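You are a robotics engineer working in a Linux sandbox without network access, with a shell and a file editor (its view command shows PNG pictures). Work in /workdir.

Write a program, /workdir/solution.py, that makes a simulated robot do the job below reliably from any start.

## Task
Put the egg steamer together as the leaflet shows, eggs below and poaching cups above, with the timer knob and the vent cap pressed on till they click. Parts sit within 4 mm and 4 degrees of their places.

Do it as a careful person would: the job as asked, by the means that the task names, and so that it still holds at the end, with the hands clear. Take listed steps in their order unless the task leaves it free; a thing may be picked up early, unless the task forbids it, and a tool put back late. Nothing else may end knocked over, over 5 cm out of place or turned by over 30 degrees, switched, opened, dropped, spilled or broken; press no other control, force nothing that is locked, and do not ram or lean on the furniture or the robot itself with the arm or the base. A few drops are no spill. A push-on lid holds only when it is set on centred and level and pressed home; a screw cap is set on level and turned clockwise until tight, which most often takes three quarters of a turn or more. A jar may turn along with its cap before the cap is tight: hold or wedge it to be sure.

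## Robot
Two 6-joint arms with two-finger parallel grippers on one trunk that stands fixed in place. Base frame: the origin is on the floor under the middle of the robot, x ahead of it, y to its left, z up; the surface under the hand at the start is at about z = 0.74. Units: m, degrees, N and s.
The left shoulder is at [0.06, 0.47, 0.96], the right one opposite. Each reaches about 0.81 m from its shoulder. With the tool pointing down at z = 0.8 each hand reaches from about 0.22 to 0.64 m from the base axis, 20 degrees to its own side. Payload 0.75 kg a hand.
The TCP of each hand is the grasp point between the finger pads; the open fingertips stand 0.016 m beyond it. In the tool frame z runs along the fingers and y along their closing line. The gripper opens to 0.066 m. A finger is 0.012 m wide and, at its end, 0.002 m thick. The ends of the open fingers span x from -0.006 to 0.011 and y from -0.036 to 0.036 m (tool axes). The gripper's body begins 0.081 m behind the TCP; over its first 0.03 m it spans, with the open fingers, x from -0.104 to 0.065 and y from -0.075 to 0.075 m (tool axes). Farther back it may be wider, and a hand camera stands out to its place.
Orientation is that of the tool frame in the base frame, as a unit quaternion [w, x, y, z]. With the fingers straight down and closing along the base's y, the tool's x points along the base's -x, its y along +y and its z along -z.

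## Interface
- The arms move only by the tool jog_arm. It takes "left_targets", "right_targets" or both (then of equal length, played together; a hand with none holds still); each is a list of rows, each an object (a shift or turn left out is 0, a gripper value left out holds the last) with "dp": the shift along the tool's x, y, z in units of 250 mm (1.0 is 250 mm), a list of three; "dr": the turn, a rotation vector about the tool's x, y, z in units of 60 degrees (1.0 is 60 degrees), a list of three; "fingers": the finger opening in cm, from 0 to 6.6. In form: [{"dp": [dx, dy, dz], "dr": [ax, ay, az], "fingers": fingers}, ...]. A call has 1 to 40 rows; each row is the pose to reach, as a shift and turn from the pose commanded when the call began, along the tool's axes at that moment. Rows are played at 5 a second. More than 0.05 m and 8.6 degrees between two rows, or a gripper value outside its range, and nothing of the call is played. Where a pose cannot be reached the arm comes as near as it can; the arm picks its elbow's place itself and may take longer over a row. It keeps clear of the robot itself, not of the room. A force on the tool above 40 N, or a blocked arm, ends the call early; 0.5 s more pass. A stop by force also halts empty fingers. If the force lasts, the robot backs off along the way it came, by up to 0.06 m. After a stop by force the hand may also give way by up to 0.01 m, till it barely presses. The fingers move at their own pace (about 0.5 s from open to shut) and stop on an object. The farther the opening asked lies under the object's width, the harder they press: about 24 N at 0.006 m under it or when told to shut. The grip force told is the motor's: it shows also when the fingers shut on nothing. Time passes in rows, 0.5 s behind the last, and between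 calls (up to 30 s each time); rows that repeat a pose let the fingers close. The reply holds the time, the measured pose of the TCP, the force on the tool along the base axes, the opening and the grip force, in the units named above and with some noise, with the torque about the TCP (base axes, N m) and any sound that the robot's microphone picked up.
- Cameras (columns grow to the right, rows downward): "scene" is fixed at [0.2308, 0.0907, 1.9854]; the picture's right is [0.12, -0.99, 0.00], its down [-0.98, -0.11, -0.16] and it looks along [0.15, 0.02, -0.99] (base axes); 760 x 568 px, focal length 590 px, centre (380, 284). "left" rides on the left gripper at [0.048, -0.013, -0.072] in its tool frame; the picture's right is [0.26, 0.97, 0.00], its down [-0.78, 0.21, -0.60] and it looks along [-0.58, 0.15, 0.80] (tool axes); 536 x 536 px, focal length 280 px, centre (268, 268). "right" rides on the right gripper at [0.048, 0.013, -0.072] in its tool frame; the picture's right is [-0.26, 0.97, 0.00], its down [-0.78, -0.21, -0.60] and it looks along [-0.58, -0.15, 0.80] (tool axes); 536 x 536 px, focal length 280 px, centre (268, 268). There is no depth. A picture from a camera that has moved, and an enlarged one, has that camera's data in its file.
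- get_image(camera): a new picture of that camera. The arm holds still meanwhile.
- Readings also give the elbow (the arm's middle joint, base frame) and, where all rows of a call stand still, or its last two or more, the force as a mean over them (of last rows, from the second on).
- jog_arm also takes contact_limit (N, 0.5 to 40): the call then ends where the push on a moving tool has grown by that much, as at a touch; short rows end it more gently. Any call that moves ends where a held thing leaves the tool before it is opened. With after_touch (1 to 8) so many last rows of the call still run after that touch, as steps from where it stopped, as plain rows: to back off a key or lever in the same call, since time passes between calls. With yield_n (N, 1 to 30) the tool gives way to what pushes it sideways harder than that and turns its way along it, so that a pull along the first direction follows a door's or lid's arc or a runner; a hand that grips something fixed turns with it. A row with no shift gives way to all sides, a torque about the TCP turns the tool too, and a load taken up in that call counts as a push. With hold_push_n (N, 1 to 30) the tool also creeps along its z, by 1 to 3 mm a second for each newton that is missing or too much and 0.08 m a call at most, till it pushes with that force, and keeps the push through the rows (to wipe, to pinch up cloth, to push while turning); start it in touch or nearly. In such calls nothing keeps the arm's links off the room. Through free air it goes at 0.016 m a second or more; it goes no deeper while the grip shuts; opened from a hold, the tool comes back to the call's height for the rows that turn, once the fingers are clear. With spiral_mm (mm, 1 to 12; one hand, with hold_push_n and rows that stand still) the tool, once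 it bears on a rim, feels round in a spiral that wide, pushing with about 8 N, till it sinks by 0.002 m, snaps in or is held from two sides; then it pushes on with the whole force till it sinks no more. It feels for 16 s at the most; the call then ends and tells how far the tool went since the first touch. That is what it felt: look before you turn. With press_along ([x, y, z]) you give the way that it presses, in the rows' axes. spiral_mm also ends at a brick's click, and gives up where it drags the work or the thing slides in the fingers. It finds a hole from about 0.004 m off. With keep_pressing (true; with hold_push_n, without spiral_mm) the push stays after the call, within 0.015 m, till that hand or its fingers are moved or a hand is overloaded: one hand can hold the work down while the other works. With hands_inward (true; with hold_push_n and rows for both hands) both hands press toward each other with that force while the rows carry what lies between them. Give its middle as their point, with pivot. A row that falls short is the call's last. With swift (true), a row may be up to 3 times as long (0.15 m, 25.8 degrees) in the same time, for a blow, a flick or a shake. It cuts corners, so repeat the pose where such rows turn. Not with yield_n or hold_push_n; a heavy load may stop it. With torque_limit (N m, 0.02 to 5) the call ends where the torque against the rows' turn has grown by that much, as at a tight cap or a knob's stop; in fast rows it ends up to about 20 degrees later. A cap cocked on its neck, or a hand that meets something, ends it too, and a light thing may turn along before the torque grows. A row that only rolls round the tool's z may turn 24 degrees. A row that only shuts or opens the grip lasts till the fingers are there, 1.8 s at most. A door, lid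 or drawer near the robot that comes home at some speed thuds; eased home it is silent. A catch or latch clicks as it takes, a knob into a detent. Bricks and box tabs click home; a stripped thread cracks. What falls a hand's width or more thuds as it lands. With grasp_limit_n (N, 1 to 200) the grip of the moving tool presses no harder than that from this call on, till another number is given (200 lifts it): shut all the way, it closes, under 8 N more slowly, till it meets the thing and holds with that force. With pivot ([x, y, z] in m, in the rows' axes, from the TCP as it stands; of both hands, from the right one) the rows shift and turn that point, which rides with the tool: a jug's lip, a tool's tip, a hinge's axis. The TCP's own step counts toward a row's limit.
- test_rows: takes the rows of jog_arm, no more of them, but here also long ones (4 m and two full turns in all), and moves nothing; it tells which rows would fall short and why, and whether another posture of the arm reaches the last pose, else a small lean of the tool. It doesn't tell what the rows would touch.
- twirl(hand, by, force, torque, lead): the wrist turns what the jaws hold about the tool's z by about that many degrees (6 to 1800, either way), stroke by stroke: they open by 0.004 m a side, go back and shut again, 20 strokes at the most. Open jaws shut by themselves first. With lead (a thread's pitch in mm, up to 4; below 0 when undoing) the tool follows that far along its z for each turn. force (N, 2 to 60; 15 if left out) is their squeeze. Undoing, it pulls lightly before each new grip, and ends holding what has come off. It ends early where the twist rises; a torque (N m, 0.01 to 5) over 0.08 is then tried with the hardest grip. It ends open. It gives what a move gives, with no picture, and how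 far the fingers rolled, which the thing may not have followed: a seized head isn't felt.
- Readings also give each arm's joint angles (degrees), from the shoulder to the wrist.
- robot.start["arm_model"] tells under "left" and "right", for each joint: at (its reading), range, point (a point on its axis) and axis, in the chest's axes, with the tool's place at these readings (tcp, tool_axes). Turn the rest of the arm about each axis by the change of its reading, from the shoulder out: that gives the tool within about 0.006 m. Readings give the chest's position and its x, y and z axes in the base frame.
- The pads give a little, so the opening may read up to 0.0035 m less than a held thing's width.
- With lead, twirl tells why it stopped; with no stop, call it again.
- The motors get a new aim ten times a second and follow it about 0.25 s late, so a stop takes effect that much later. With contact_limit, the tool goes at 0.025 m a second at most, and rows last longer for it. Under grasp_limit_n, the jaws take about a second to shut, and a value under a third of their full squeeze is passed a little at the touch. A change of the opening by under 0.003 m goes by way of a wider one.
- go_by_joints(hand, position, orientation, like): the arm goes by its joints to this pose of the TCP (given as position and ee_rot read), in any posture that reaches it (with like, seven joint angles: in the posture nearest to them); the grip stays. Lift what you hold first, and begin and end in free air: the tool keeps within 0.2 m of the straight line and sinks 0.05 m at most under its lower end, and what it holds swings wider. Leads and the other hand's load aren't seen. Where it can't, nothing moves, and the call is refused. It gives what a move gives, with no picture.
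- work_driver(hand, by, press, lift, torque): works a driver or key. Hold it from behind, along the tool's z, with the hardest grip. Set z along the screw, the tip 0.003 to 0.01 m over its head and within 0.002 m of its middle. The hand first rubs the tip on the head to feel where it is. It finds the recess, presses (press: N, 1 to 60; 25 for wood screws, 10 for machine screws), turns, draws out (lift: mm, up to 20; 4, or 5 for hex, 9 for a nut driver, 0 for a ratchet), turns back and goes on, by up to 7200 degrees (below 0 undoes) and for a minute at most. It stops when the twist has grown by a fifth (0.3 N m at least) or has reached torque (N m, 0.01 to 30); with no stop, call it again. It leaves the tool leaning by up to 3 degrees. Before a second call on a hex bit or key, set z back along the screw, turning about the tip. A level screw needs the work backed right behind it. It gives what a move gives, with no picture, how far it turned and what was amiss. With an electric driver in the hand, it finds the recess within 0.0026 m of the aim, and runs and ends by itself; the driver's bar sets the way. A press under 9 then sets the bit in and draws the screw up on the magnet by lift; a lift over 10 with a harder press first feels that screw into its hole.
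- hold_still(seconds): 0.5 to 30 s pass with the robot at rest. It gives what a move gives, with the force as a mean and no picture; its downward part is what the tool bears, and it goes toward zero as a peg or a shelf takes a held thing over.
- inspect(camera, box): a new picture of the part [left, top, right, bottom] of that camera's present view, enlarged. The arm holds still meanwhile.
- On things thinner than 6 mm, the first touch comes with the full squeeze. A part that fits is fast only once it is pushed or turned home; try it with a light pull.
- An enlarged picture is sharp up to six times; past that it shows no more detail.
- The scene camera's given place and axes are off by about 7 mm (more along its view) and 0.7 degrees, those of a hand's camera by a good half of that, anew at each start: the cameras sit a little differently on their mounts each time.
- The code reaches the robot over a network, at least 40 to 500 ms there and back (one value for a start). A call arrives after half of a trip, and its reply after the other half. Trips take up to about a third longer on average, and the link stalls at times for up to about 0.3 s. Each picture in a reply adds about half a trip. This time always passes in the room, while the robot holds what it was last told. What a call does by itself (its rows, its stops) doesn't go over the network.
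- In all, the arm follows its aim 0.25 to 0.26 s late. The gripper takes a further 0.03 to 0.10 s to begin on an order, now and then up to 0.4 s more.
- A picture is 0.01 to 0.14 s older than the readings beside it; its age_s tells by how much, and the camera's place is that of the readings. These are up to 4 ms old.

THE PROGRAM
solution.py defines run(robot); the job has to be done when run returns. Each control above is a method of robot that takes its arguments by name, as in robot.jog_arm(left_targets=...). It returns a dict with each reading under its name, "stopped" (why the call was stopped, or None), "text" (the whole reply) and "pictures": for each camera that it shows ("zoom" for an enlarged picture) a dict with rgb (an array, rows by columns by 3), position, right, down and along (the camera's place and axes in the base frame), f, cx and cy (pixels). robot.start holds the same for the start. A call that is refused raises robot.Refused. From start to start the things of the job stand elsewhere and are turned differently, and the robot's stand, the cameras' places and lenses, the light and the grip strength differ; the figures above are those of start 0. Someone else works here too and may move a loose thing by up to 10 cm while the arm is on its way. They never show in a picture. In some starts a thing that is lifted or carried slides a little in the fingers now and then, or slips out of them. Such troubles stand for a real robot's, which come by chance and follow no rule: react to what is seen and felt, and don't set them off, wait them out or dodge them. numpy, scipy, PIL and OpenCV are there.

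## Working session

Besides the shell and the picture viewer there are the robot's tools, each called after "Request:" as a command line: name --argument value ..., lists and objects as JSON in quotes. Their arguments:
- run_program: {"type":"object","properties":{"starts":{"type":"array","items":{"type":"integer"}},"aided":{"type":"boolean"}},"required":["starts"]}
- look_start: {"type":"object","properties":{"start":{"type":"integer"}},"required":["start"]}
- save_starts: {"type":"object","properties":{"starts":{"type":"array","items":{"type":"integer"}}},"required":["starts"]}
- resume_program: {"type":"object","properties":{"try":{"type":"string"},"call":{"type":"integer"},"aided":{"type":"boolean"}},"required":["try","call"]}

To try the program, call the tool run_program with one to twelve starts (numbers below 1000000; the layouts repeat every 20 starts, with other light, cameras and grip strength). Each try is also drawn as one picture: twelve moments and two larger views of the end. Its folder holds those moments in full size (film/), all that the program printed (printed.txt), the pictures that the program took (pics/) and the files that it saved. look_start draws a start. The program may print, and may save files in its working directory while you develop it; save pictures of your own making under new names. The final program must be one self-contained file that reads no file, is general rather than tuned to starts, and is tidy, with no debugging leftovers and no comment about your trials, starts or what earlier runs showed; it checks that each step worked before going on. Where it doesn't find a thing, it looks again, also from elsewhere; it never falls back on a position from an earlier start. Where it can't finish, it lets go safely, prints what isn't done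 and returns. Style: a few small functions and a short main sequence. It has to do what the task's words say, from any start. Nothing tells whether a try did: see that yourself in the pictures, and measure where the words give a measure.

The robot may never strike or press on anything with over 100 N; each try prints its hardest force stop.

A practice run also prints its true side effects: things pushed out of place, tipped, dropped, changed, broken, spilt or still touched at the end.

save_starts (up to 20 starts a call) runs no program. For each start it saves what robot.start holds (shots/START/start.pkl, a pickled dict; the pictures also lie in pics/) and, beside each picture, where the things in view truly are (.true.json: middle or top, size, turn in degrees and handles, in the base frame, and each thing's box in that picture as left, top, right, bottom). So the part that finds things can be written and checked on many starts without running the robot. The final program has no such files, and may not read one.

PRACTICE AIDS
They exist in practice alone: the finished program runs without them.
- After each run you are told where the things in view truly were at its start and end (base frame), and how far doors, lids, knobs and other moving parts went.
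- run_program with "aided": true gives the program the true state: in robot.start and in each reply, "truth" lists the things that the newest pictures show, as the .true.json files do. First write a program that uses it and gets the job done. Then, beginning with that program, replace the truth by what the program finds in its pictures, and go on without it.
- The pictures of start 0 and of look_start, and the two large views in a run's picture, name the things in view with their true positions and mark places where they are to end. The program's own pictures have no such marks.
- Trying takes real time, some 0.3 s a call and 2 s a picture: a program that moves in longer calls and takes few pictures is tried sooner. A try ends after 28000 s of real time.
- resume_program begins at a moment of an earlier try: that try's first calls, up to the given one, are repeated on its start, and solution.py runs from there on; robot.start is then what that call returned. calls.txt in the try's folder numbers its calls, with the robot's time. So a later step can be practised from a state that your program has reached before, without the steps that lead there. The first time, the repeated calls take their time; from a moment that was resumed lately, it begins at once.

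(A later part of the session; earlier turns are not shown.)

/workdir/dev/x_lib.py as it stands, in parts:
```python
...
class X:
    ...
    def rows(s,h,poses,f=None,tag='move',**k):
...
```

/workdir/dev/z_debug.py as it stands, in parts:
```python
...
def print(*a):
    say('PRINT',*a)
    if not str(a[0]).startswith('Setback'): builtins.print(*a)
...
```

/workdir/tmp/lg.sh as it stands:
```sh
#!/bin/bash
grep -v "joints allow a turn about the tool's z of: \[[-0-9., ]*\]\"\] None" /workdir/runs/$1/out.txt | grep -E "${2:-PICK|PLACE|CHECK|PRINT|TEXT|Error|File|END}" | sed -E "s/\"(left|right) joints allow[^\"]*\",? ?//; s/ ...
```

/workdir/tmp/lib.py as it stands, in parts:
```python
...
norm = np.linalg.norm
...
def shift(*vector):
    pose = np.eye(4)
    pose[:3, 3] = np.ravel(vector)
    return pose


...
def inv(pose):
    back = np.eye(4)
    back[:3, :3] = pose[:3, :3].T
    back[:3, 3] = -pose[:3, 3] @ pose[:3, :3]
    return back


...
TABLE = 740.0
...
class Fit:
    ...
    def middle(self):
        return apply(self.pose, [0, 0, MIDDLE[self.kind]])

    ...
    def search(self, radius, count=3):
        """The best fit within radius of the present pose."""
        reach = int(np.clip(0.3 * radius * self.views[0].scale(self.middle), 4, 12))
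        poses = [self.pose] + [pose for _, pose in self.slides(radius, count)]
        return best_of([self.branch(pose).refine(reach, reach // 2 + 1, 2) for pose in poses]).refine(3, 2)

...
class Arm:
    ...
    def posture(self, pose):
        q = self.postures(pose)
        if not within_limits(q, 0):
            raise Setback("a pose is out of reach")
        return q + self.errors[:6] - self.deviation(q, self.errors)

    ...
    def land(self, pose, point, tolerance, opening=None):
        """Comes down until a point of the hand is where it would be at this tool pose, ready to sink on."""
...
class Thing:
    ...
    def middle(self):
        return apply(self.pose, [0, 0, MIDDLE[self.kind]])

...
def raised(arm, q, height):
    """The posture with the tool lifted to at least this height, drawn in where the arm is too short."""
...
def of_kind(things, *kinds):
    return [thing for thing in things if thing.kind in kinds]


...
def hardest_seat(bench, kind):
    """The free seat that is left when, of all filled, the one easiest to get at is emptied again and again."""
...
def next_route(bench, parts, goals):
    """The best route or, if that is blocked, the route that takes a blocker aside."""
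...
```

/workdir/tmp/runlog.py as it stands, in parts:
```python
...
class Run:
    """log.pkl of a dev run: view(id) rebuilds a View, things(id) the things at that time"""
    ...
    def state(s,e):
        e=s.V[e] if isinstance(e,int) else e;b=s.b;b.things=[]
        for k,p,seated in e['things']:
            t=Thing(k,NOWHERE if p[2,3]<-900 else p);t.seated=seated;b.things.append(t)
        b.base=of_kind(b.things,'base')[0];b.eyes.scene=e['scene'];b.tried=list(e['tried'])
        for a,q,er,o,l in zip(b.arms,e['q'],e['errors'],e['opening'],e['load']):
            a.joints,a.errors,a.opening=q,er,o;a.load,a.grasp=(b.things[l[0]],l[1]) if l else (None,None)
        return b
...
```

```bash
cd /workdir; tmp/lg.sh 018_start27 '' 130 | head -64
```

```text
 170.6 PICK knob right [294. -217. 750.] tilt 2 lean 4 call 115 cpu 54
 210.9 PLACE knob seat [545. -144. 774.] tilt 0 lean 3 call 122
 225.3 PRINT Setback: a pose is out of reach
 228.9 PLACE knob seat [546. -144. 774.] tilt 0 lean 3 call 135
 252.0 CHECK knob True [0.9]
 266.4 TEXT 160 jog_arm ['heard: snap'] None
 276.0 CHECK knob True [1.2]
 276.0 PICK beaker right [379. -242. 781.] tilt 0 lean 18 call 170 cpu 62
 294.5 PLACE beaker seat [609. -144. 762.] tilt 0 lean 18 call 177
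 320.6 CHECK beaker True [1.5]
 320.6 PICK rack left [385. 419. 768.] tilt 8 lean 33 call 198 cpu 67
 339.1 PLACE rack seat [575. -16. 780.] tilt 0 lean 40 call 205
 372.9 CHECK rack True [0.8]
 372.9 PICK egg right [403. -197. 771.] tilt 88 lean 34 call 233 cpu 76
 399.5 PLACE egg seat [626. -16. 788.] tilt 0 lean 54 call 241
 439.9 CHECK egg True [1.5]
 439.9 PICK egg left [417. -40. 781.] tilt 1 lean 32 call 272 cpu 84
 460.4 PLACE egg seat [591. 32. 788.] tilt 0 lean 33 call 279
 485.3 CHECK egg True [1.4 1.3]
 485.3 PICK egg right [619. -273. 761.] tilt 83 lean 37 call 298 cpu 91
 503.2 PLACE egg seat [592. -64. 788.] tilt 0 lean 48 call 304
 533.9 CHECK egg True [1.4 1.3 1.4]
 533.9 PICK egg left [550. 125. 760.] tilt 87 lean 34 call 324 cpu 98
 553.7 PLACE egg seat [536. 14. 788.] tilt 0 lean 54 call 331
 592.5 CHECK egg False [1.3 1.4 8.2 1.5]
 592.5 PICK egg left [535. 14. 814.] tilt 8 lean 32 call 357 cpu 110
 616.9 PLACE egg seat [536. 14. 788.] tilt 0 lean 24 call 364
 656.2 CHECK egg False [1.5 4.3 5.2 1.5]
 656.2 PICK egg left [591. 32. 814.] tilt 4 lean 39 call 400 cpu 124
 682.3 PLACE egg seat [592. 32. 788.] tilt 0 lean 39 call 407
 710.3 CHECK egg True [1.5 1.3 1.5]
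 710.3 PICK egg right [535. 14. 814.] tilt 5 lean 34 call 429 cpu 132
 728.9 PLACE egg seat [535. 14. 788.] tilt 0 lean 30 call 435
 759.9 CHECK egg False [1.5 1.3 4.5 1.4]
 759.9 PICK egg left [534. 15. 814.] tilt 4 lean 28 call 464 cpu 146
 782.4 PLACE egg seat [534. 15. 788.] tilt 0 lean 24 call 470
 834.4 CHECK egg True [1.5 1.9 1.5 1.5]
 834.4 PICK egg left [454. 312. 770.] tilt 104 lean 44 call 499 cpu 158
 850.9 PLACE egg seat [535. -44. 788.] tilt 0 lean 60 call 505
 887.6 CHECK egg False [1.4 1.2 1.8 8. 1.6]
 887.6 PICK egg left [536. 15. 814.] tilt 8 lean 25 call 531 cpu 168
 914.9 PLACE egg seat [534. 15. 788.] tilt 0 lean 30 call 540
 952.0 CHECK egg False [1.4 1.2 1.5 4.3 1.3]
 952.0 PICK egg left [534. 16. 814.] tilt 4 lean 27 call 572 cpu 182
 976.4 PLACE egg seat [534. 15. 788.] tilt 0 lean 24 call 579
1020.2 CHECK egg True [1.4 1.2 2. 1.4 1.6]
1020.2 PICK ring left [607. 324. 781.] tilt 0 lean 28 call 603 cpu 192
1041.3 PLACE ring seat [575. -16. 798.] tilt 0 lean 28 call 610
1069.7 PRINT Setback: the arm did not get where it was sent
1079.6 CHECK ring True [1.6]
1079.6 PICK tier right [420. -417. 767.] tilt 0 lean 36 call 638 cpu 201
1099.5 PLACE tier seat [576. -17. 851.] tilt 0 lean 36 call 645
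1137.3 PRINT Setback: the arm did not get where it was sent
1146.9 CHECK tier True [1.3]
1146.9 PICK cup right [346. 15. 766.] tilt 0 lean 51 call 676 cpu 212
1167.0 PLACE cup seat [627. -16. 858.] tilt 0 lean 51 call 683
1204.5 CHECK cup False [5.1]
1204.5 PICK cup right [629. -15. 877.] tilt 0 lean 51 call 710 cpu 221
1224.6 PLACE cup rest [352. -216. 750.] tilt 0 lean 51 call 716
1224.6 PRINT Setback: there is no free way
1229.5 PLACE cup rest [407. -348. 750.] tilt 0 lean 51 call 718
1229.5 PRINT Setback: there is no free way
1235.3 PLACE cup rest [407. -414. 750.] tilt 0 lean 51 call 720
1263.0 PICK cup right [408. -414. 766.] tilt 1 lean 48 call 738 cpu 232
```

```bash
cd /workdir; cat > tmp/tw.sh <<'EOF'
#!/bin/bash
# tw.sh RUN t0 t1 [drop-regex] [width]: log lines in a time window
awk -v a=$2 -v b=$3 '$1+0>=a && $1+0<=b' /workdir/runs/$1/out.txt | grep -vE "${4:-anchor}" | sed -E 's/  +/ /g; s/\[ /[/g' | cut -c1-${5:-150}
EOF
chmod +x tmp/tw.sh; tmp/tw.sh 018_start27 553 593; echo; tmp/tw.sh 018_start27 616 657;  echo; tmp/tw.sh 018_start27 1041 1080
```

```text
 553.7 PLACE egg seat [536. 14. 788.] tilt 0 lean 54 call 331
 564.6 refit egg True 0.71 [76. 79. 58.] moved [0.4 -0. -1. -0.4 2.9 0. ] err [-0.3 -0.3 -0.2] tilt 3.2/1 [174, 175, 176] d038
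 564.6 aim miss [-2.9 2.9 17.8] [-0.2 3.1 0. ]
 572.1 land 3 miss [0.3 0.2 -0. ] q [-57. 58. 59. 70. 49. 84.]
 572.1 refit egg True 0.72 [77. 81. 57.] moved [0.1 -0.2 -0.2 0. 0.2 -0. ] err [0.3 -0.3 -0.3] tilt 0.3/2 [177, 178, 179] d039
 572.1 aim miss [0.3 0. 7.8] [-0.1 0.2 -0. ]
 575.2 sunk [0.6 -0.3 1.2] F [-2.1, 3.1, 1.8]
 576.4 sunk [0.7 -0.2 1.5] F [-4.9, 4.9, 2.6]
 577.5 grip 57 ->57.1 0.0
 592.5 refit egg True 0.67 [80. 49. 65.] moved [0.5 -0.2 0.1 -0.2 -0.1 0. ] err [-0.1 0.3 0.6] tilt 0.4/1 [181, 182, 183] d040
 592.5 misfit [0.3 0.1 -1.3] tilt 0.4
 592.5 refit egg True 0.74 [85. 74. 59.] moved [0.7 -0. 0. 0.3 -0.2 0. ] err [0.4 -0.1 -0.3] tilt 1.3/1 [181, 182, 183] d041
 592.5 misfit [-0.5 0.3 -1.2] tilt 1.4
 592.5 refit egg True 0.78 [87. 73. 70.] moved [-1.2 0.5 -0.7 -1.2 -8.3 0. ] err [0.4 -0. 0.2] tilt 8.2/8 [181, 182, 183] d042
 592.5 misfit [-2.5 1.5 -1.5] tilt 8.2
 592.5 refit egg True 0.75 [82. 65. 75.] moved [0.3 0. 0. 0. -0.2 -0. ] err [0.3 0.3 0.7] tilt 1.5/2 [181, 182, 183] d043
 592.5 misfit [-0. -0.1 -1.2] tilt 1.5
 592.5 CHECK egg False [1.3 1.4 8.2 1.5]
 592.5 identify egg [535.3 14.1 813.6] 0.77 [88. 71. 70.] err [0.5 -0. -0.2] tilt 8.0/8 [185, 186, 187] d044
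 592.5 PICK egg left [535. 14. 814.] tilt 8 lean 32 call 357 cpu 110

 616.9 PLACE egg seat [536. 14. 788.] tilt 0 lean 24 call 364
 620.9 refit egg True 0.67 [61. 0. 75.] moved [0.8 -0.4 -1. 0.1 0.2 -0. ] err [-0. -0.1 0.5] tilt 0.4/1 [189, 190, 191] d046
 620.9 aim miss [1.3 1.7 17.6] [0.3 0.3 0. ]
 634.3 land 6 miss [0.4 -0.6 0.5] q [-42. 62. 36. -8. 60. 28.]
 634.3 refit egg True 0.67 [63. 0. 73.] moved [0.3 0.2 0.1 -0.6 -0.5 0. ] err [0.3 -0.1 -0.5] tilt 0.5/1 [192, 193, 194] d047
 634.3 aim miss [0.8 -0.6 8.6] [-0.4 -0.2 -0. ]
 641.9 land 3 miss [-0.2 0.4 -1. ] q [-42. 62. 35. -8. 61. 27.]
 641.9 refit egg True 0.67 [67. 0. 68.] moved [-0.1 -0.2 -0.1 0.2 -0. -0. ] err [0.4 0.3 -0.2] tilt 0.4/1 [195, 196, 197] d048
 641.9 aim miss [-0.2 0.3 7. ] [0.5 0.1 0. ]
 644.8 sunk [0.7 -0.5 2.7] F [-1.0, -0.8, 1.2]
 645.9 sunk [0.9 -0.6 1.5] F [0.3, -0.2, 3.4]
 646.9 grip 51 ->51.3 0.1
 656.2 refit egg True 0.68 [80. 52. 65.] moved [0.1 0. -0.1 -0.5 0.5 0. ] err [0.1 0.3 0.5] tilt 1.1/1 [199, 200, 201] d049
 656.2 misfit [0.4 0.4 -1.4] tilt 1.1
 656.2 refit egg True 0.73 [84. 76. 58.] moved [-0.8 -0.2 -0. 0.9 -2.9 0. ] err [-0.4 0.7 -0.3] tilt 4.4/4 [199, 200, 201] d050
 656.2 misfit [-1.2 0.4 -1.1] tilt 4.3
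 656.2 refit egg True 0.79 [88. 74. 73.] moved [-2.1 0.2 -0.3 -0.5 -5.1 -0. ] err [0.4 -0. -0.4] tilt 5.2/5 [199, 200, 201] d051
 656.2 misfit [-1.3 0.7 -1.2] tilt 5.2
 656.2 refit egg True 0.73 [82. 60. 74.] moved [-0.2 0. -0. -0.1 0.2 0. ] err [0.1 0.3 0.7] tilt 1.4/2 [199, 200, 201] d052
 656.2 misfit [0.1 -0. -1.3] tilt 1.4
 656.2 CHECK egg False [1.5 4.3 5.2 1.5]
 656.2 identify egg [591.3 32.1 814.5] 0.73 [85. 75. 57.] err [-0.4 0.7 -0.4] tilt 4.1/4 [203, 204, 205] d053
 656.2 identify egg [535.1 14.1 814.4] 0.77 [87. 71. 70.] err [0.3 -0. -0.4] tilt 5.2/5 [206, 207, 208] d054
 656.2 PICK egg left [591. 32. 814.] tilt 4 lean 39 call 400 cpu 124

1041.3 PLACE ring seat [575. -16. 798.] tilt 0 lean 28 call 610
1047.9 refit ring True 0.31 [29. 29. 33.] moved [0.4 -0.9 -0.4 -0.3 0. 0. ] err [0.4 0.7 -0.2] tilt 0.3/0 [298, 299, 300] d106
1047.9 aim miss [-0.7 1.2 20.8] [0. 0.3 -0. ]
1053.5 land 2 miss [0.1 -0.4 0.6] q [-45. 60. 33. -16. 65. 43.]
1053.5 refit ring True 0.29 [26. 27. 31.] moved [-0.6 -0.1 -0. 0.1 0.1 0. ] err [-0.5 -0.1 0.6] tilt 0.5/0 [301, 302, 303] d107
1053.5 aim miss [-0.7 -0.4 11.6] [0.4 0.3 0. ]
1061.7 land 3 miss [-0.5 0.1 -0.8] q [-45. 61. 32. -16. 66. 43.]
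1061.7 refit ring True 0.31 [31. 32. 29.] moved [0.5 -0. -0. -0. -0. -0. ] err [-0.7 0.2 0.2] tilt 0.7/1 [304, 305, 306] d108
1061.7 aim miss [0. 0. 10.2] [0.6 0.5 0. ]
1065.2 sunk [1.4 -0.6 1.2] F [0.3, -1.7, 0.3]
1066.4 sunk [1.5 -0.9 3.1] F [-3.2, 1.6, 3.5]
1067.6 grip 22 ->21.8 0.1
1069.7 PRINT Setback: the arm did not get where it was sent
1069.7 withdraw from [491.9 -16.8 915.4] F [-3.0, 1.8, 1.0]
1079.6 refit ring True 0.27 [21. 33. 32.] moved [0. -0.2 0. -0. -0.3 -0. ] err [0.4 -0.3 0.2] tilt 0.1/0 [308, 309, 310] d109
1079.6 misfit [0.7 1.4 0.2] tilt 0.2
1079.6 CHECK ring True [1.6]
1079.6 PICK tier right [420. -417. 767.] tilt 0 lean 36 call 638 cpu 201
```

```bash
cd /workdir/tmp; cat > e1.py <<'EOF'
from runlog import *
for name in sys.argv[1:]:
    R=Run(name);H={}
    for e in R.V.values():
        if e['camera']!='scene' or not e['truth']: continue
        for t in e['truth']:
            if t['name']=='brown egg' and abs(t['centre'][2]-.8143)<.0016:
                key=next((k for k in H if norm(np.array(k)-t['centre'][:2])<.012),tuple(t['centre'][:2]));h=H.setdefault(key,[])
                if not h or h[-1][1]!=t.get('tilt'): h.append((round(e['t']),t.get('tilt')))
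                last=e['t']
    print(name,round(last))
    for k,h in H.items(): print('  ',k,' '.join('%d:%s'%x for x in h))
EOF
NOCAT=1 python e1.py 018_start22 018_start24 018_start25 018_start27; for s in 22 24 25 27; do ./lg.sh 018_start$s 'TRUE (egg|ring|tier|rack|beaker)' | cut -d' ' -f3- | tr '\n' ';' | sed 's/ yaw -\?[0-9]*//g'; echo; done
```

```text
018_start22 2588
   (0.581, 0.03) 469:3 642:2 841:1 994:3 1545:4
   (0.547, -0.017) 518:1 642:23 694:2 1048:3 2178:4
   (0.546, 0.078) 745:1 994:4 1048:2
   (0.49, 0.001) 841:3 895:1
   (0.49, 0.06) 994:2 1791:3
018_start24 2384
   (0.622, -0.019) 439:1 2312:2
   (0.587, 0.027) 494:1 719:2
   (0.59, -0.068) 546:1
   (0.53, 0.008) 607:7 660:2 719:3 1925:4
   (0.532, -0.05) 719:7 768:2
018_start25 2310
   (0.631, 0.081) 438:6 491:9 629:0 701:1
   (0.596, 0.034) 701:0
   (0.594, 0.129) 758:2 938:1
   (0.54, 0.051) 820:2 1303:1
   (0.539, 0.109) 938:4 990:1
018_start27 2545
   (0.631, -0.019) 440:1
   (0.597, 0.028) 485:1 621:3 656:4 710:1 760:2
   (0.597, -0.067) 534:2 919:1 1204:2
   (0.54, 0.011) 592:8 656:5 684:9 760:4 834:2 888:8 952:3 1020:1
   (0.54, -0.047) 888:1
rack [1.5 1. 40.1] tilt 0;egg [1.5 52. 45.5] tilt 4;egg [-46.5 18. 45.5] tilt 2;ring [0.5 2. 58. ] tilt 0;tier [0.5 4. 111. ] tilt 0;beaker [127.5 35. 22. ] tilt 0;
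rack [-1.5 1.3 40.1] tilt 0;egg [-31.9 -38.7 45.5] tilt 4;egg [-48. 16.9 45.5] tilt 2;egg [27.1 -40.7 46.5] tilt 2;egg [47. 14.6 46.5] tilt 1;egg [0.2 50.3 45.5] tilt 2;ring [-1.5 0.3 58. ] tilt 0;tier [-3.5 1.4 111. ] tilt 0;beaker [126.8 35.8 22. ] tilt 0;
rack [-1.5 0. 40.1] tilt 0;egg [-49.5 15. 45.5] tilt 1;egg [28.5 -40. 46.5] tilt 1;egg [-2.5 50. 45.5] tilt 1;egg [46.5 16. 45.5] tilt 0;ring [-0.5 2. 58. ] tilt 0;tier [0.5 4. 111. ] tilt 0;beaker [127.5 34. 22. ] tilt 0;
rack [-1.5 0. 40.1] tilt 0;egg [-31.5 -40. 45.5] tilt 1;egg [-1.5 50. 45.5] tilt 1;egg [27.5 -40. 46.5] tilt 1;egg [-49.5 16. 45.5] tilt 2;egg [46.5 15. 45.5] tilt 2;ring [-0.5 2. 58. ] tilt 0;tier [-2.5 3. 111. ] tilt 0;beaker [127.5 35. 22. ] tilt 0;
```

```bash
cd /workdir
for s in 22 24 25; do echo == $s; tmp/lg.sh 018_start$s 'PRINT|TEXT' 150 | head -14; done; tmp/tw.sh 018_start22 518 643 'anchor|refit|misfit|identify' 110 | head -40
```

```text
== 22
 264.0 TEXT 147 jog_arm ['heard: snap'] None
 768.3 TEXT 450 jog_arm ['heard: thud', 'stopped in row 10 (right hand): the held thing left the tool; the commanded pose is now the measured one'] st
 768.3 PRINT Setback: stopped in row 10 (right hand): the held thing left the tool; the commanded pose is now the measured one
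1569.7 PRINT Setback: there is no free way
1575.2 PRINT Setback: there is no free way
1581.1 PRINT Setback: there is no free way
1880.1 PRINT Setback: there is no free way
1882.9 PRINT Setback: there is no free way
1886.7 PRINT Setback: there is no free way
1950.5 TEXT 1089 jog_arm ['stopped in row 9 (right hand): the held thing left the tool; the commanded pose is now the measured one'] stopped in row 9 
1950.5 PRINT Setback: stopped in row 9 (right hand): the held thing left the tool; the commanded pose is now the measured one
2075.2 PRINT Setback: there is no free way
2080.7 PRINT Setback: there is no free way
2168.2 PRINT Setback: a pose is out of reach
== 24
 266.4 TEXT 163 jog_arm ['heard: snap'] None
 825.7 PRINT Setback: the arm did not get where it was sent
1174.6 PRINT Setback: there is no free way
1179.2 PRINT Setback: there is no free way
1561.3 PRINT Setback: there is no free way
1565.8 PRINT Setback: there is no free way
1964.6 PRINT Setback: there is no free way
2072.8 PRINT Setback: the cup is not where it was
2374.6 PRINT Stopping: the cup does not come to sit right
2383.7 PRINT Not done: cup, lid, cap.
== 25
 277.9 TEXT 149 jog_arm ['heard: snap'] None
 560.7 TEXT 312 jog_arm ['stopped in row 9 (left hand): the held thing left the tool; the commanded pose is now the measured one'] stopped in row 9 (l
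 560.7 PRINT Setback: stopped in row 9 (left hand): the held thing left the tool; the commanded pose is now the measured one
 670.7 PRINT Setback: the hand does not settle
1007.6 PRINT Setback: the fingers missed the ring
1029.7 PRINT Setback: the fingers missed the ring
1044.5 PRINT Setback: the ring is not where it was
1166.0 PRINT Setback: the hand does not settle
1345.7 PRINT Setback: a pose is out of reach
1697.9 PRINT Setback: there is no free way
1703.5 PRINT Setback: there is no free way
1777.0 PRINT Setback: the hand does not settle
2017.8 PRINT Setback: a pose is out of reach
2061.5 PRINT Setback: there is no free way
 537.5 land 2 miss [0.7 -0.6 1.9] q [-42. 67. 26. 11. 63. -19.]
 538.9 sunk [-0. -0.4 -1.5] F [1.5, -2.3, 1.9]
 540.1 grip 0 ->39.4 16.7
 541.9 PLACE egg rest [367. -64. 753.] tilt 0 lean 27 call 321
 548.3 aim miss [-1.3 2.4 15.8] [-0.3 0.3 0. ]
 553.3 land 2 miss [-0.6 -0.6 -0.2] q [-58. 49. 69. -3. 38. 6.]
 553.3 aim miss [-0.4 -0.8 5.8] [-0.4 -0.2 0. ]
 555.7 sunk [-0.4 -0.2 -0.3] F [0.3, 0.4, 1.5]
 556.7 sunk [0.2 -0.2 1.6] F [-0.4, 0.9, 3.6]
 557.9 grip 60 ->60.5 0.0
 568.2 CHECK egg True [1.4]
 568.2 PICK egg left [366. -65. 780.] tilt 1 lean 31 call 343 cpu 105
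 587.1 land 2 miss [0.5 0.5 -0.2] q [-67. 59. 51. 30. 64. -79.]
 588.3 sunk [0.9 0.3 0.2] F [0.4, -1.4, 2.3]
 589.7 grip 0 ->40.2 16.6
 591.5 PLACE egg seat [577. 25. 787.] tilt 0 lean 29 call 350
 597.3 aim miss [1.6 -0.5 24.2] [0.4 0.3 0. ]
 609.4 land 5 miss [0.6 0.3 0.9] q [-43. 65. 31. 14. 59. -30.]
 609.4 aim miss [1.3 0.5 9. ] [0.9 -1.1 0. ]
 625.9 land 7 miss [-0.4 -0.2 -0.8] q [-43. 65. 30. 12. 60. -29.]
 625.9 aim miss [-0. -0.3 7. ] [-0.6 0.2 0. ]
 629.2 sunk [0.3 0.1 1.1] F [-0.8, 0.0, 1.5]
 630.4 sunk [0.2 0.4 0.4] F [-4.7, 4.1, 3.0]
 631.8 grip 45 ->45.1 0.0
 641.5 CHECK egg False [23.2 1.5]
 641.5 PICK egg right [543. -26. 813.] tilt 23 lean 47 call 386 cpu 117
```

```bash
cd /workdir; tmp/tw.sh 018_start22 625 642 'anchor|land|aim|sunk' 150 | head -5; tmp/tw.sh 018_start22 745 790 'anchor|misfit' 140 | tail -12; tmp/tw.sh 018_start25 540 571 'anchor|misfit' 140 | tail -10;  tmp/tw.sh 018_start25 990 1046 'anchor|misfit|refit egg' 140; ls runs/018_start22/d*egg* | wc -l
```

```text
 625.9 refit egg True 0.62 [56. 36. 75.] moved [0.2 0.3 -0.1 -0.7 -0.2 0. ] err [-0.1 0.3 0. ] tilt 0.7/2 [196, 197, 198] d043
 631.8 grip 45 ->45.1 0.0
 641.5 refit egg True 0.76 [84. 62. 81.] moved [0.8 -3.2 -1.3 20.8 7.2 0.5] err [0.1 0.1 0.5] tilt 23.2/23 [200, 201, 202] d044
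 641.5 misfit [-7.6 -2.5 -0.2] tilt 23.2
 641.5 refit egg True 0.72 [84. 55. 74.] moved [-0.3 -0.6 0.7 -0.1 1.3 -0. ] err [-0.2 0.1 -0.3] tilt 1.6/2 [200, 201, 202] d045
 763.5 grip 0 ->40.2 17.4
 765.4 PLACE egg seat [485. -5. 788.] tilt 0 lean 54 call 449
 768.3 TEXT 450 jog_arm ['heard: thud', 'stopped in row 10 (right hand): the held thing left the tool; the commanded pose is now the measure
 768.3 PRINT Setback: stopped in row 10 (right hand): the held thing left the tool; the commanded pose is now the measured one
 768.3 withdraw from [336.3 -131.6 885.4] F [2.4, 3.1, -0.7]
 776.4 identify egg [511.4 -215.4 760.3] 0.69 [72. 61. 73.] err [0.1 -0.3 0.3] tilt 89.6/89 [231, 232, 233] d059
 776.4 refit egg True 0.76 [87. 63. 75.] moved [-0. 0. 0. 0.1 -0. 0. ] err [-0.4 0.1 0.8] tilt 1.2/2 [234, 235, 236] d060
 776.4 refit egg True 0.71 [81. 54. 73.] moved [0. -0. 0. 0. -0.1 -0. ] err [-0.2 0.5 -0.4] tilt 1.7/2 [234, 235, 236] d061
 776.4 refit egg True 0.75 [85. 68. 69.] moved [-0. 0. 0. -0.3 -0.1 -0. ] err [0. -0.1 -0.3] tilt 0.7/1 [234, 235, 236] d062
 776.4 CHECK egg True [1.3 1.6 1.3]
 776.4 PICK egg right [511. -215. 760.] tilt 90 lean 36 call 461 cpu 141
 789.6 refit egg True 0.67 [67.] moved [-0.2 -0.3 -0. -0.6 0.4 -0.4] [237] d063
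 550.2 refit egg True 0.65 [65.] moved [0.2 0.3 0. 0.1 0.2 0.8] [163] d030
 553.4 land 1 miss [-0.7 -0.2 1. ] q [-23. 50. 70. 14. 33. -24.]
 554.8 sunk [0.7 -0.8 1.6] F [-5.8, 2.8, 1.3]
 556.6 grip 0 ->40.4 15.3
 558.4 PLACE egg seat [628. 87. 788.] tilt 0 lean 60 call 311
 560.7 TEXT 312 jog_arm ['stopped in row 9 (left hand): the held thing left the tool; the commanded pose is now the measured one'] stopped i
 560.7 PRINT Setback: stopped in row 9 (left hand): the held thing left the tool; the commanded pose is now the measured one
 560.7 withdraw from [637.5 260.5 886.3] F [-0.7, -0.1, -0.4]
 569.1 identify egg [627.3 267.5 760.2] 0.64 [65. 0. 61.] err [-0.1 -0.2 0.1] tilt 103.0/105 [165, 166, 167] d031
 569.1 PICK egg left [402. 130. 781.] tilt 1 lean 34 call 320 cpu 98
 990.5 CHECK egg True [1.2 1.4 1.5 1.9 1.6]
 990.5 PICK ring left [608. 426. 780.] tilt 0 lean 4 call 547 cpu 171
1001.0 refit ring True 0.41 [41.] moved [0.3 0.1 -0.3 -0.1 -0.1 0. ] [262] d082
1004.0 land 1 miss [-0.4 -0.6 -1.1] q [4. 45. 69. -2. 62. -4.]
1005.2 sunk [-0.2 -0.3 0.2] F [1.0, 0.3, 2.3]
1006.4 grip 0 ->1.1 33.3
1007.6 grip 22 ->22.1 0.1
1007.6 PRINT Setback: the fingers missed the ring
1007.6 withdraw from [595.3 508.9 801. ] F [0.9, -1.5, 0.8]
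1015.0 identify ring [604. 426.8 779.7] 0.34 [37. 37. 29.] err [0. 0. -0.4] tilt 0.3/0 [264, 265, 266] d083
1015.0 PICK ring left [604. 427. 780.] tilt 0 lean 4 call 561 cpu 172
1020.8 refit ring True 0.37 [37.] moved [1. 0.1 -0.1 -0. -0.2 0. ] [267] d084
1025.9 land 2 miss [0.3 0.1 0.9] q [-13. 47. 64. -2. 65. -3.]
1027.3 sunk [0.8 -0. 0.5] F [0.9, -1.3, 2.0]
1028.5 grip 0 ->1.2 32.9
1029.7 grip 22 ->22.2 0.0
1029.7 PRINT Setback: the fingers missed the ring
1029.7 withdraw from [593.8 345.2 801.9] F [1.8, -0.6, 1.0]
1037.4 identify ring [600.3 427.6 779.9] 0.35 [37. 39. 31.] err [0.3 -0.2 -0.2] tilt 0.3/0 [269, 270, 271] d085
1037.4 PICK ring left [600. 428. 780.] tilt 0 lean 4 call 576 cpu 174
1044.5 refit ring False 0.02 [2.] moved [3.3 4.5 2.6 -0. -0.2 0. ] [272] d086
1044.5 PRINT Setback: the ring is not where it was
1044.5 withdraw from [541.7 369. 869.6] F [-5.0, 1.0, 0.9]
87
```

```bash
cd /workdir/tmp; cat > s1.py <<'EOF'
import re,glob,sys,numpy as np
np.set_printoptions(precision=2,suppress=True,linewidth=200)
A=lambda s:np.array(s.split(),float);rows=[]
for f in glob.glob(f'../runs/{sys.argv[1]}_start*/out.txt'):
    mode=None;land=None
    for l in open(f):
        if 'PICK' in l or 'CHECK' in l: mode=0
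        if 'PLACE' in l: mode=2 if 'seat' in l else 1
        if m:=re.search(r'land (\d+) miss \[(.*?)\] q \[(.*?)\]',l): land=(int(m[1]),A(m[2]),A(m[3]))
        if (m:=re.search(r'aim miss \[(.*?)\]',l)) and land: land=(land[0],A(m[1]),land[2])
        if (m:=re.search(r'sunk \[(.*?)\]',l)) and land:
            a=np.radians(land[2][0]);Rz=np.array([[np.cos(a),np.sin(a)],[-np.sin(a),np.cos(a)]]);s=A(m[1])
            rows.append([mode,land[2][2],land[0],*(Rz@(s-land[1])[:2]),s[2],np.hypot(*s[:2]),180-land[2][[1,2,4]].sum()]);land=None
R=np.array(rows)
for mode in (0,2):
  for lo,hi in ((0,33),(33,40),(40,50),(50,65),(65,200)):
    k=(R[:,0]==mode)&(R[:,1]>=lo)&(R[:,1]<hi)
    if k.any(): print(mode,lo,k.sum(),'tries %.1f'%R[k,2].mean(),'drift r,t,z',R[k,3:6].mean(0),R[k,3:6].std(0),'off %.1f max %.1f'%(R[k,6].mean(),R[k,6].max()))
EOF
python s1.py 018; cat > f1.py <<'EOF'
from runlog import *
R=Run('018_start27');e=[p for p in R.picks if 1204<p['t']<1206][0];b=R.state(e);print([round(x['opening'][1],2) for x in R.V.values() if 270<x['t']<280][:1])
cup=max(of_kind(b.things,'cup'),key=lambda t:t.middle[2]);r=next_route(b,[t for t in of_kind(b.things,'cup')],[hardest_seat(b,'cup')]);L=r.legs[0];a=L.arm;print(len(r.legs),r.cost,r.thing.middle)
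a.joints=a.posture(shift(0,0,22)@L.first);a.load=r.thing;a.grasp=inv(L.first)@r.thing.pose;a.opening=46;goal=a.posture(shift(0,0,18)@L.last);print(a.joints,goal)
for h in TABLE+np.arange(60,400,60): print(h,raised(a,a.joints,h),raised(a,goal,h))
EOF
NOCAT=1 python f1.py
```

```text
0 0 6 tries 1.7 drift r,t,z [-0.22  0.38 -1.4 ] [0.66 0.36 1.39] off 0.7 max 1.0
0 33 27 tries 1.7 drift r,t,z [-0.01  0.24  0.43] [0.39 0.35 1.1 ] off 0.6 max 1.3
0 40 21 tries 1.9 drift r,t,z [-0.14  0.21 -0.13] [0.52 0.24 0.83] off 0.7 max 1.1
0 50 21 tries 1.7 drift r,t,z [ 0.01  0.14 -0.15] [0.67 0.24 0.64] off 0.7 max 2.1
0 65 79 tries 1.7 drift r,t,z [-0.05  0.12  0.21] [0.43 0.23 0.49] off 0.6 max 1.5
2 0 7 tries 4.1 drift r,t,z [1.04 0.36 2.53] [0.65 0.37 0.88] off 1.4 max 2.1
2 33 42 tries 3.4 drift r,t,z [0.55 0.21 1.8 ] [0.59 0.31 1.55] off 0.8 max 1.8
2 40 30 tries 3.1 drift r,t,z [0.2  0.26 1.14] [0.52 0.25 1.62] off 0.7 max 1.7
2 50 9 tries 3.0 drift r,t,z [0.47 0.2  1.32] [0.32 0.32 1.38] off 0.7 max 1.4
2 65 4 tries 3.0 drift r,t,z [0.05 0.3  0.  ] [0.09 0.17 0.29] off 0.3 max 0.5
[0.0]
1 14.800244406315787 [628.8 -14.6 877.3]
[ 43.7  59.8  33.9 -30.7  44.   40.9] [  -1.7   49.1   79.6   18.3  100.7 -158.9]
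800.0 [ 43.7  59.8  33.9 -30.7  44.   40.9] [  -1.7   48.8   79.6   18.3  100.9 -158.9]
860.0 [ 43.7  59.8  33.9 -30.7  44.   40.9] [  -1.7   41.9   79.8   18.8  107.3 -156.5]
920.0 [ 43.7  59.6  33.1 -30.2  44.8  40.2] [  -1.7   36.2   77.6   19.7  114.7 -153.6]
980.0 [ 43.8  55.3  30.1 -27.   51.4  35.6] [  -1.7   32.    72.8   21.4  123.  -149.8]
1040.0 [ 44.   47.9  32.5 -25.5  55.9  33.2] [  -1.7   29.7   65.    24.4  132.2 -144.8]
1100.0 [ 44.2  42.7  30.6 -23.9  62.6  30.1] [  -1.7   30.    53.1   30.1  142.5 -136.9]
```

```bash
cd /workdir; wc -l dev/*.py; cat mk.sh
```

```text
   106 dev/a_math.py
   159 dev/b_shape.py
   118 dev/c_parts.py
   220 dev/d_vision.py
   248 dev/e_arm.py
    84 dev/f_room.py
   130 dev/g_sight.py
   135 dev/h_find.py
   139 dev/i_bench.py
   242 dev/j_plan.py
   226 dev/k_act.py
    31 dev/x1.py
    31 dev/x2.py
    21 dev/x3.py
    74 dev/x4.py
    22 dev/x5.py
    15 dev/x6.py
    46 dev/x7.py
    16 dev/x8.py
    22 dev/x9.py
    56 dev/x_lib.py
   118 dev/z_debug.py
  2259 total
#!/bin/bash
cd /workdir; if [ "$1" = final ]; then cat dev/[a-w]_*.py > solution.py; else cat dev/[a-w]_*.py dev/z_debug.py $2 > solution.py; fi; python -c "import ast;ast.parse(open('/workdir/solution.py').read())"; wc -l solution.py
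```

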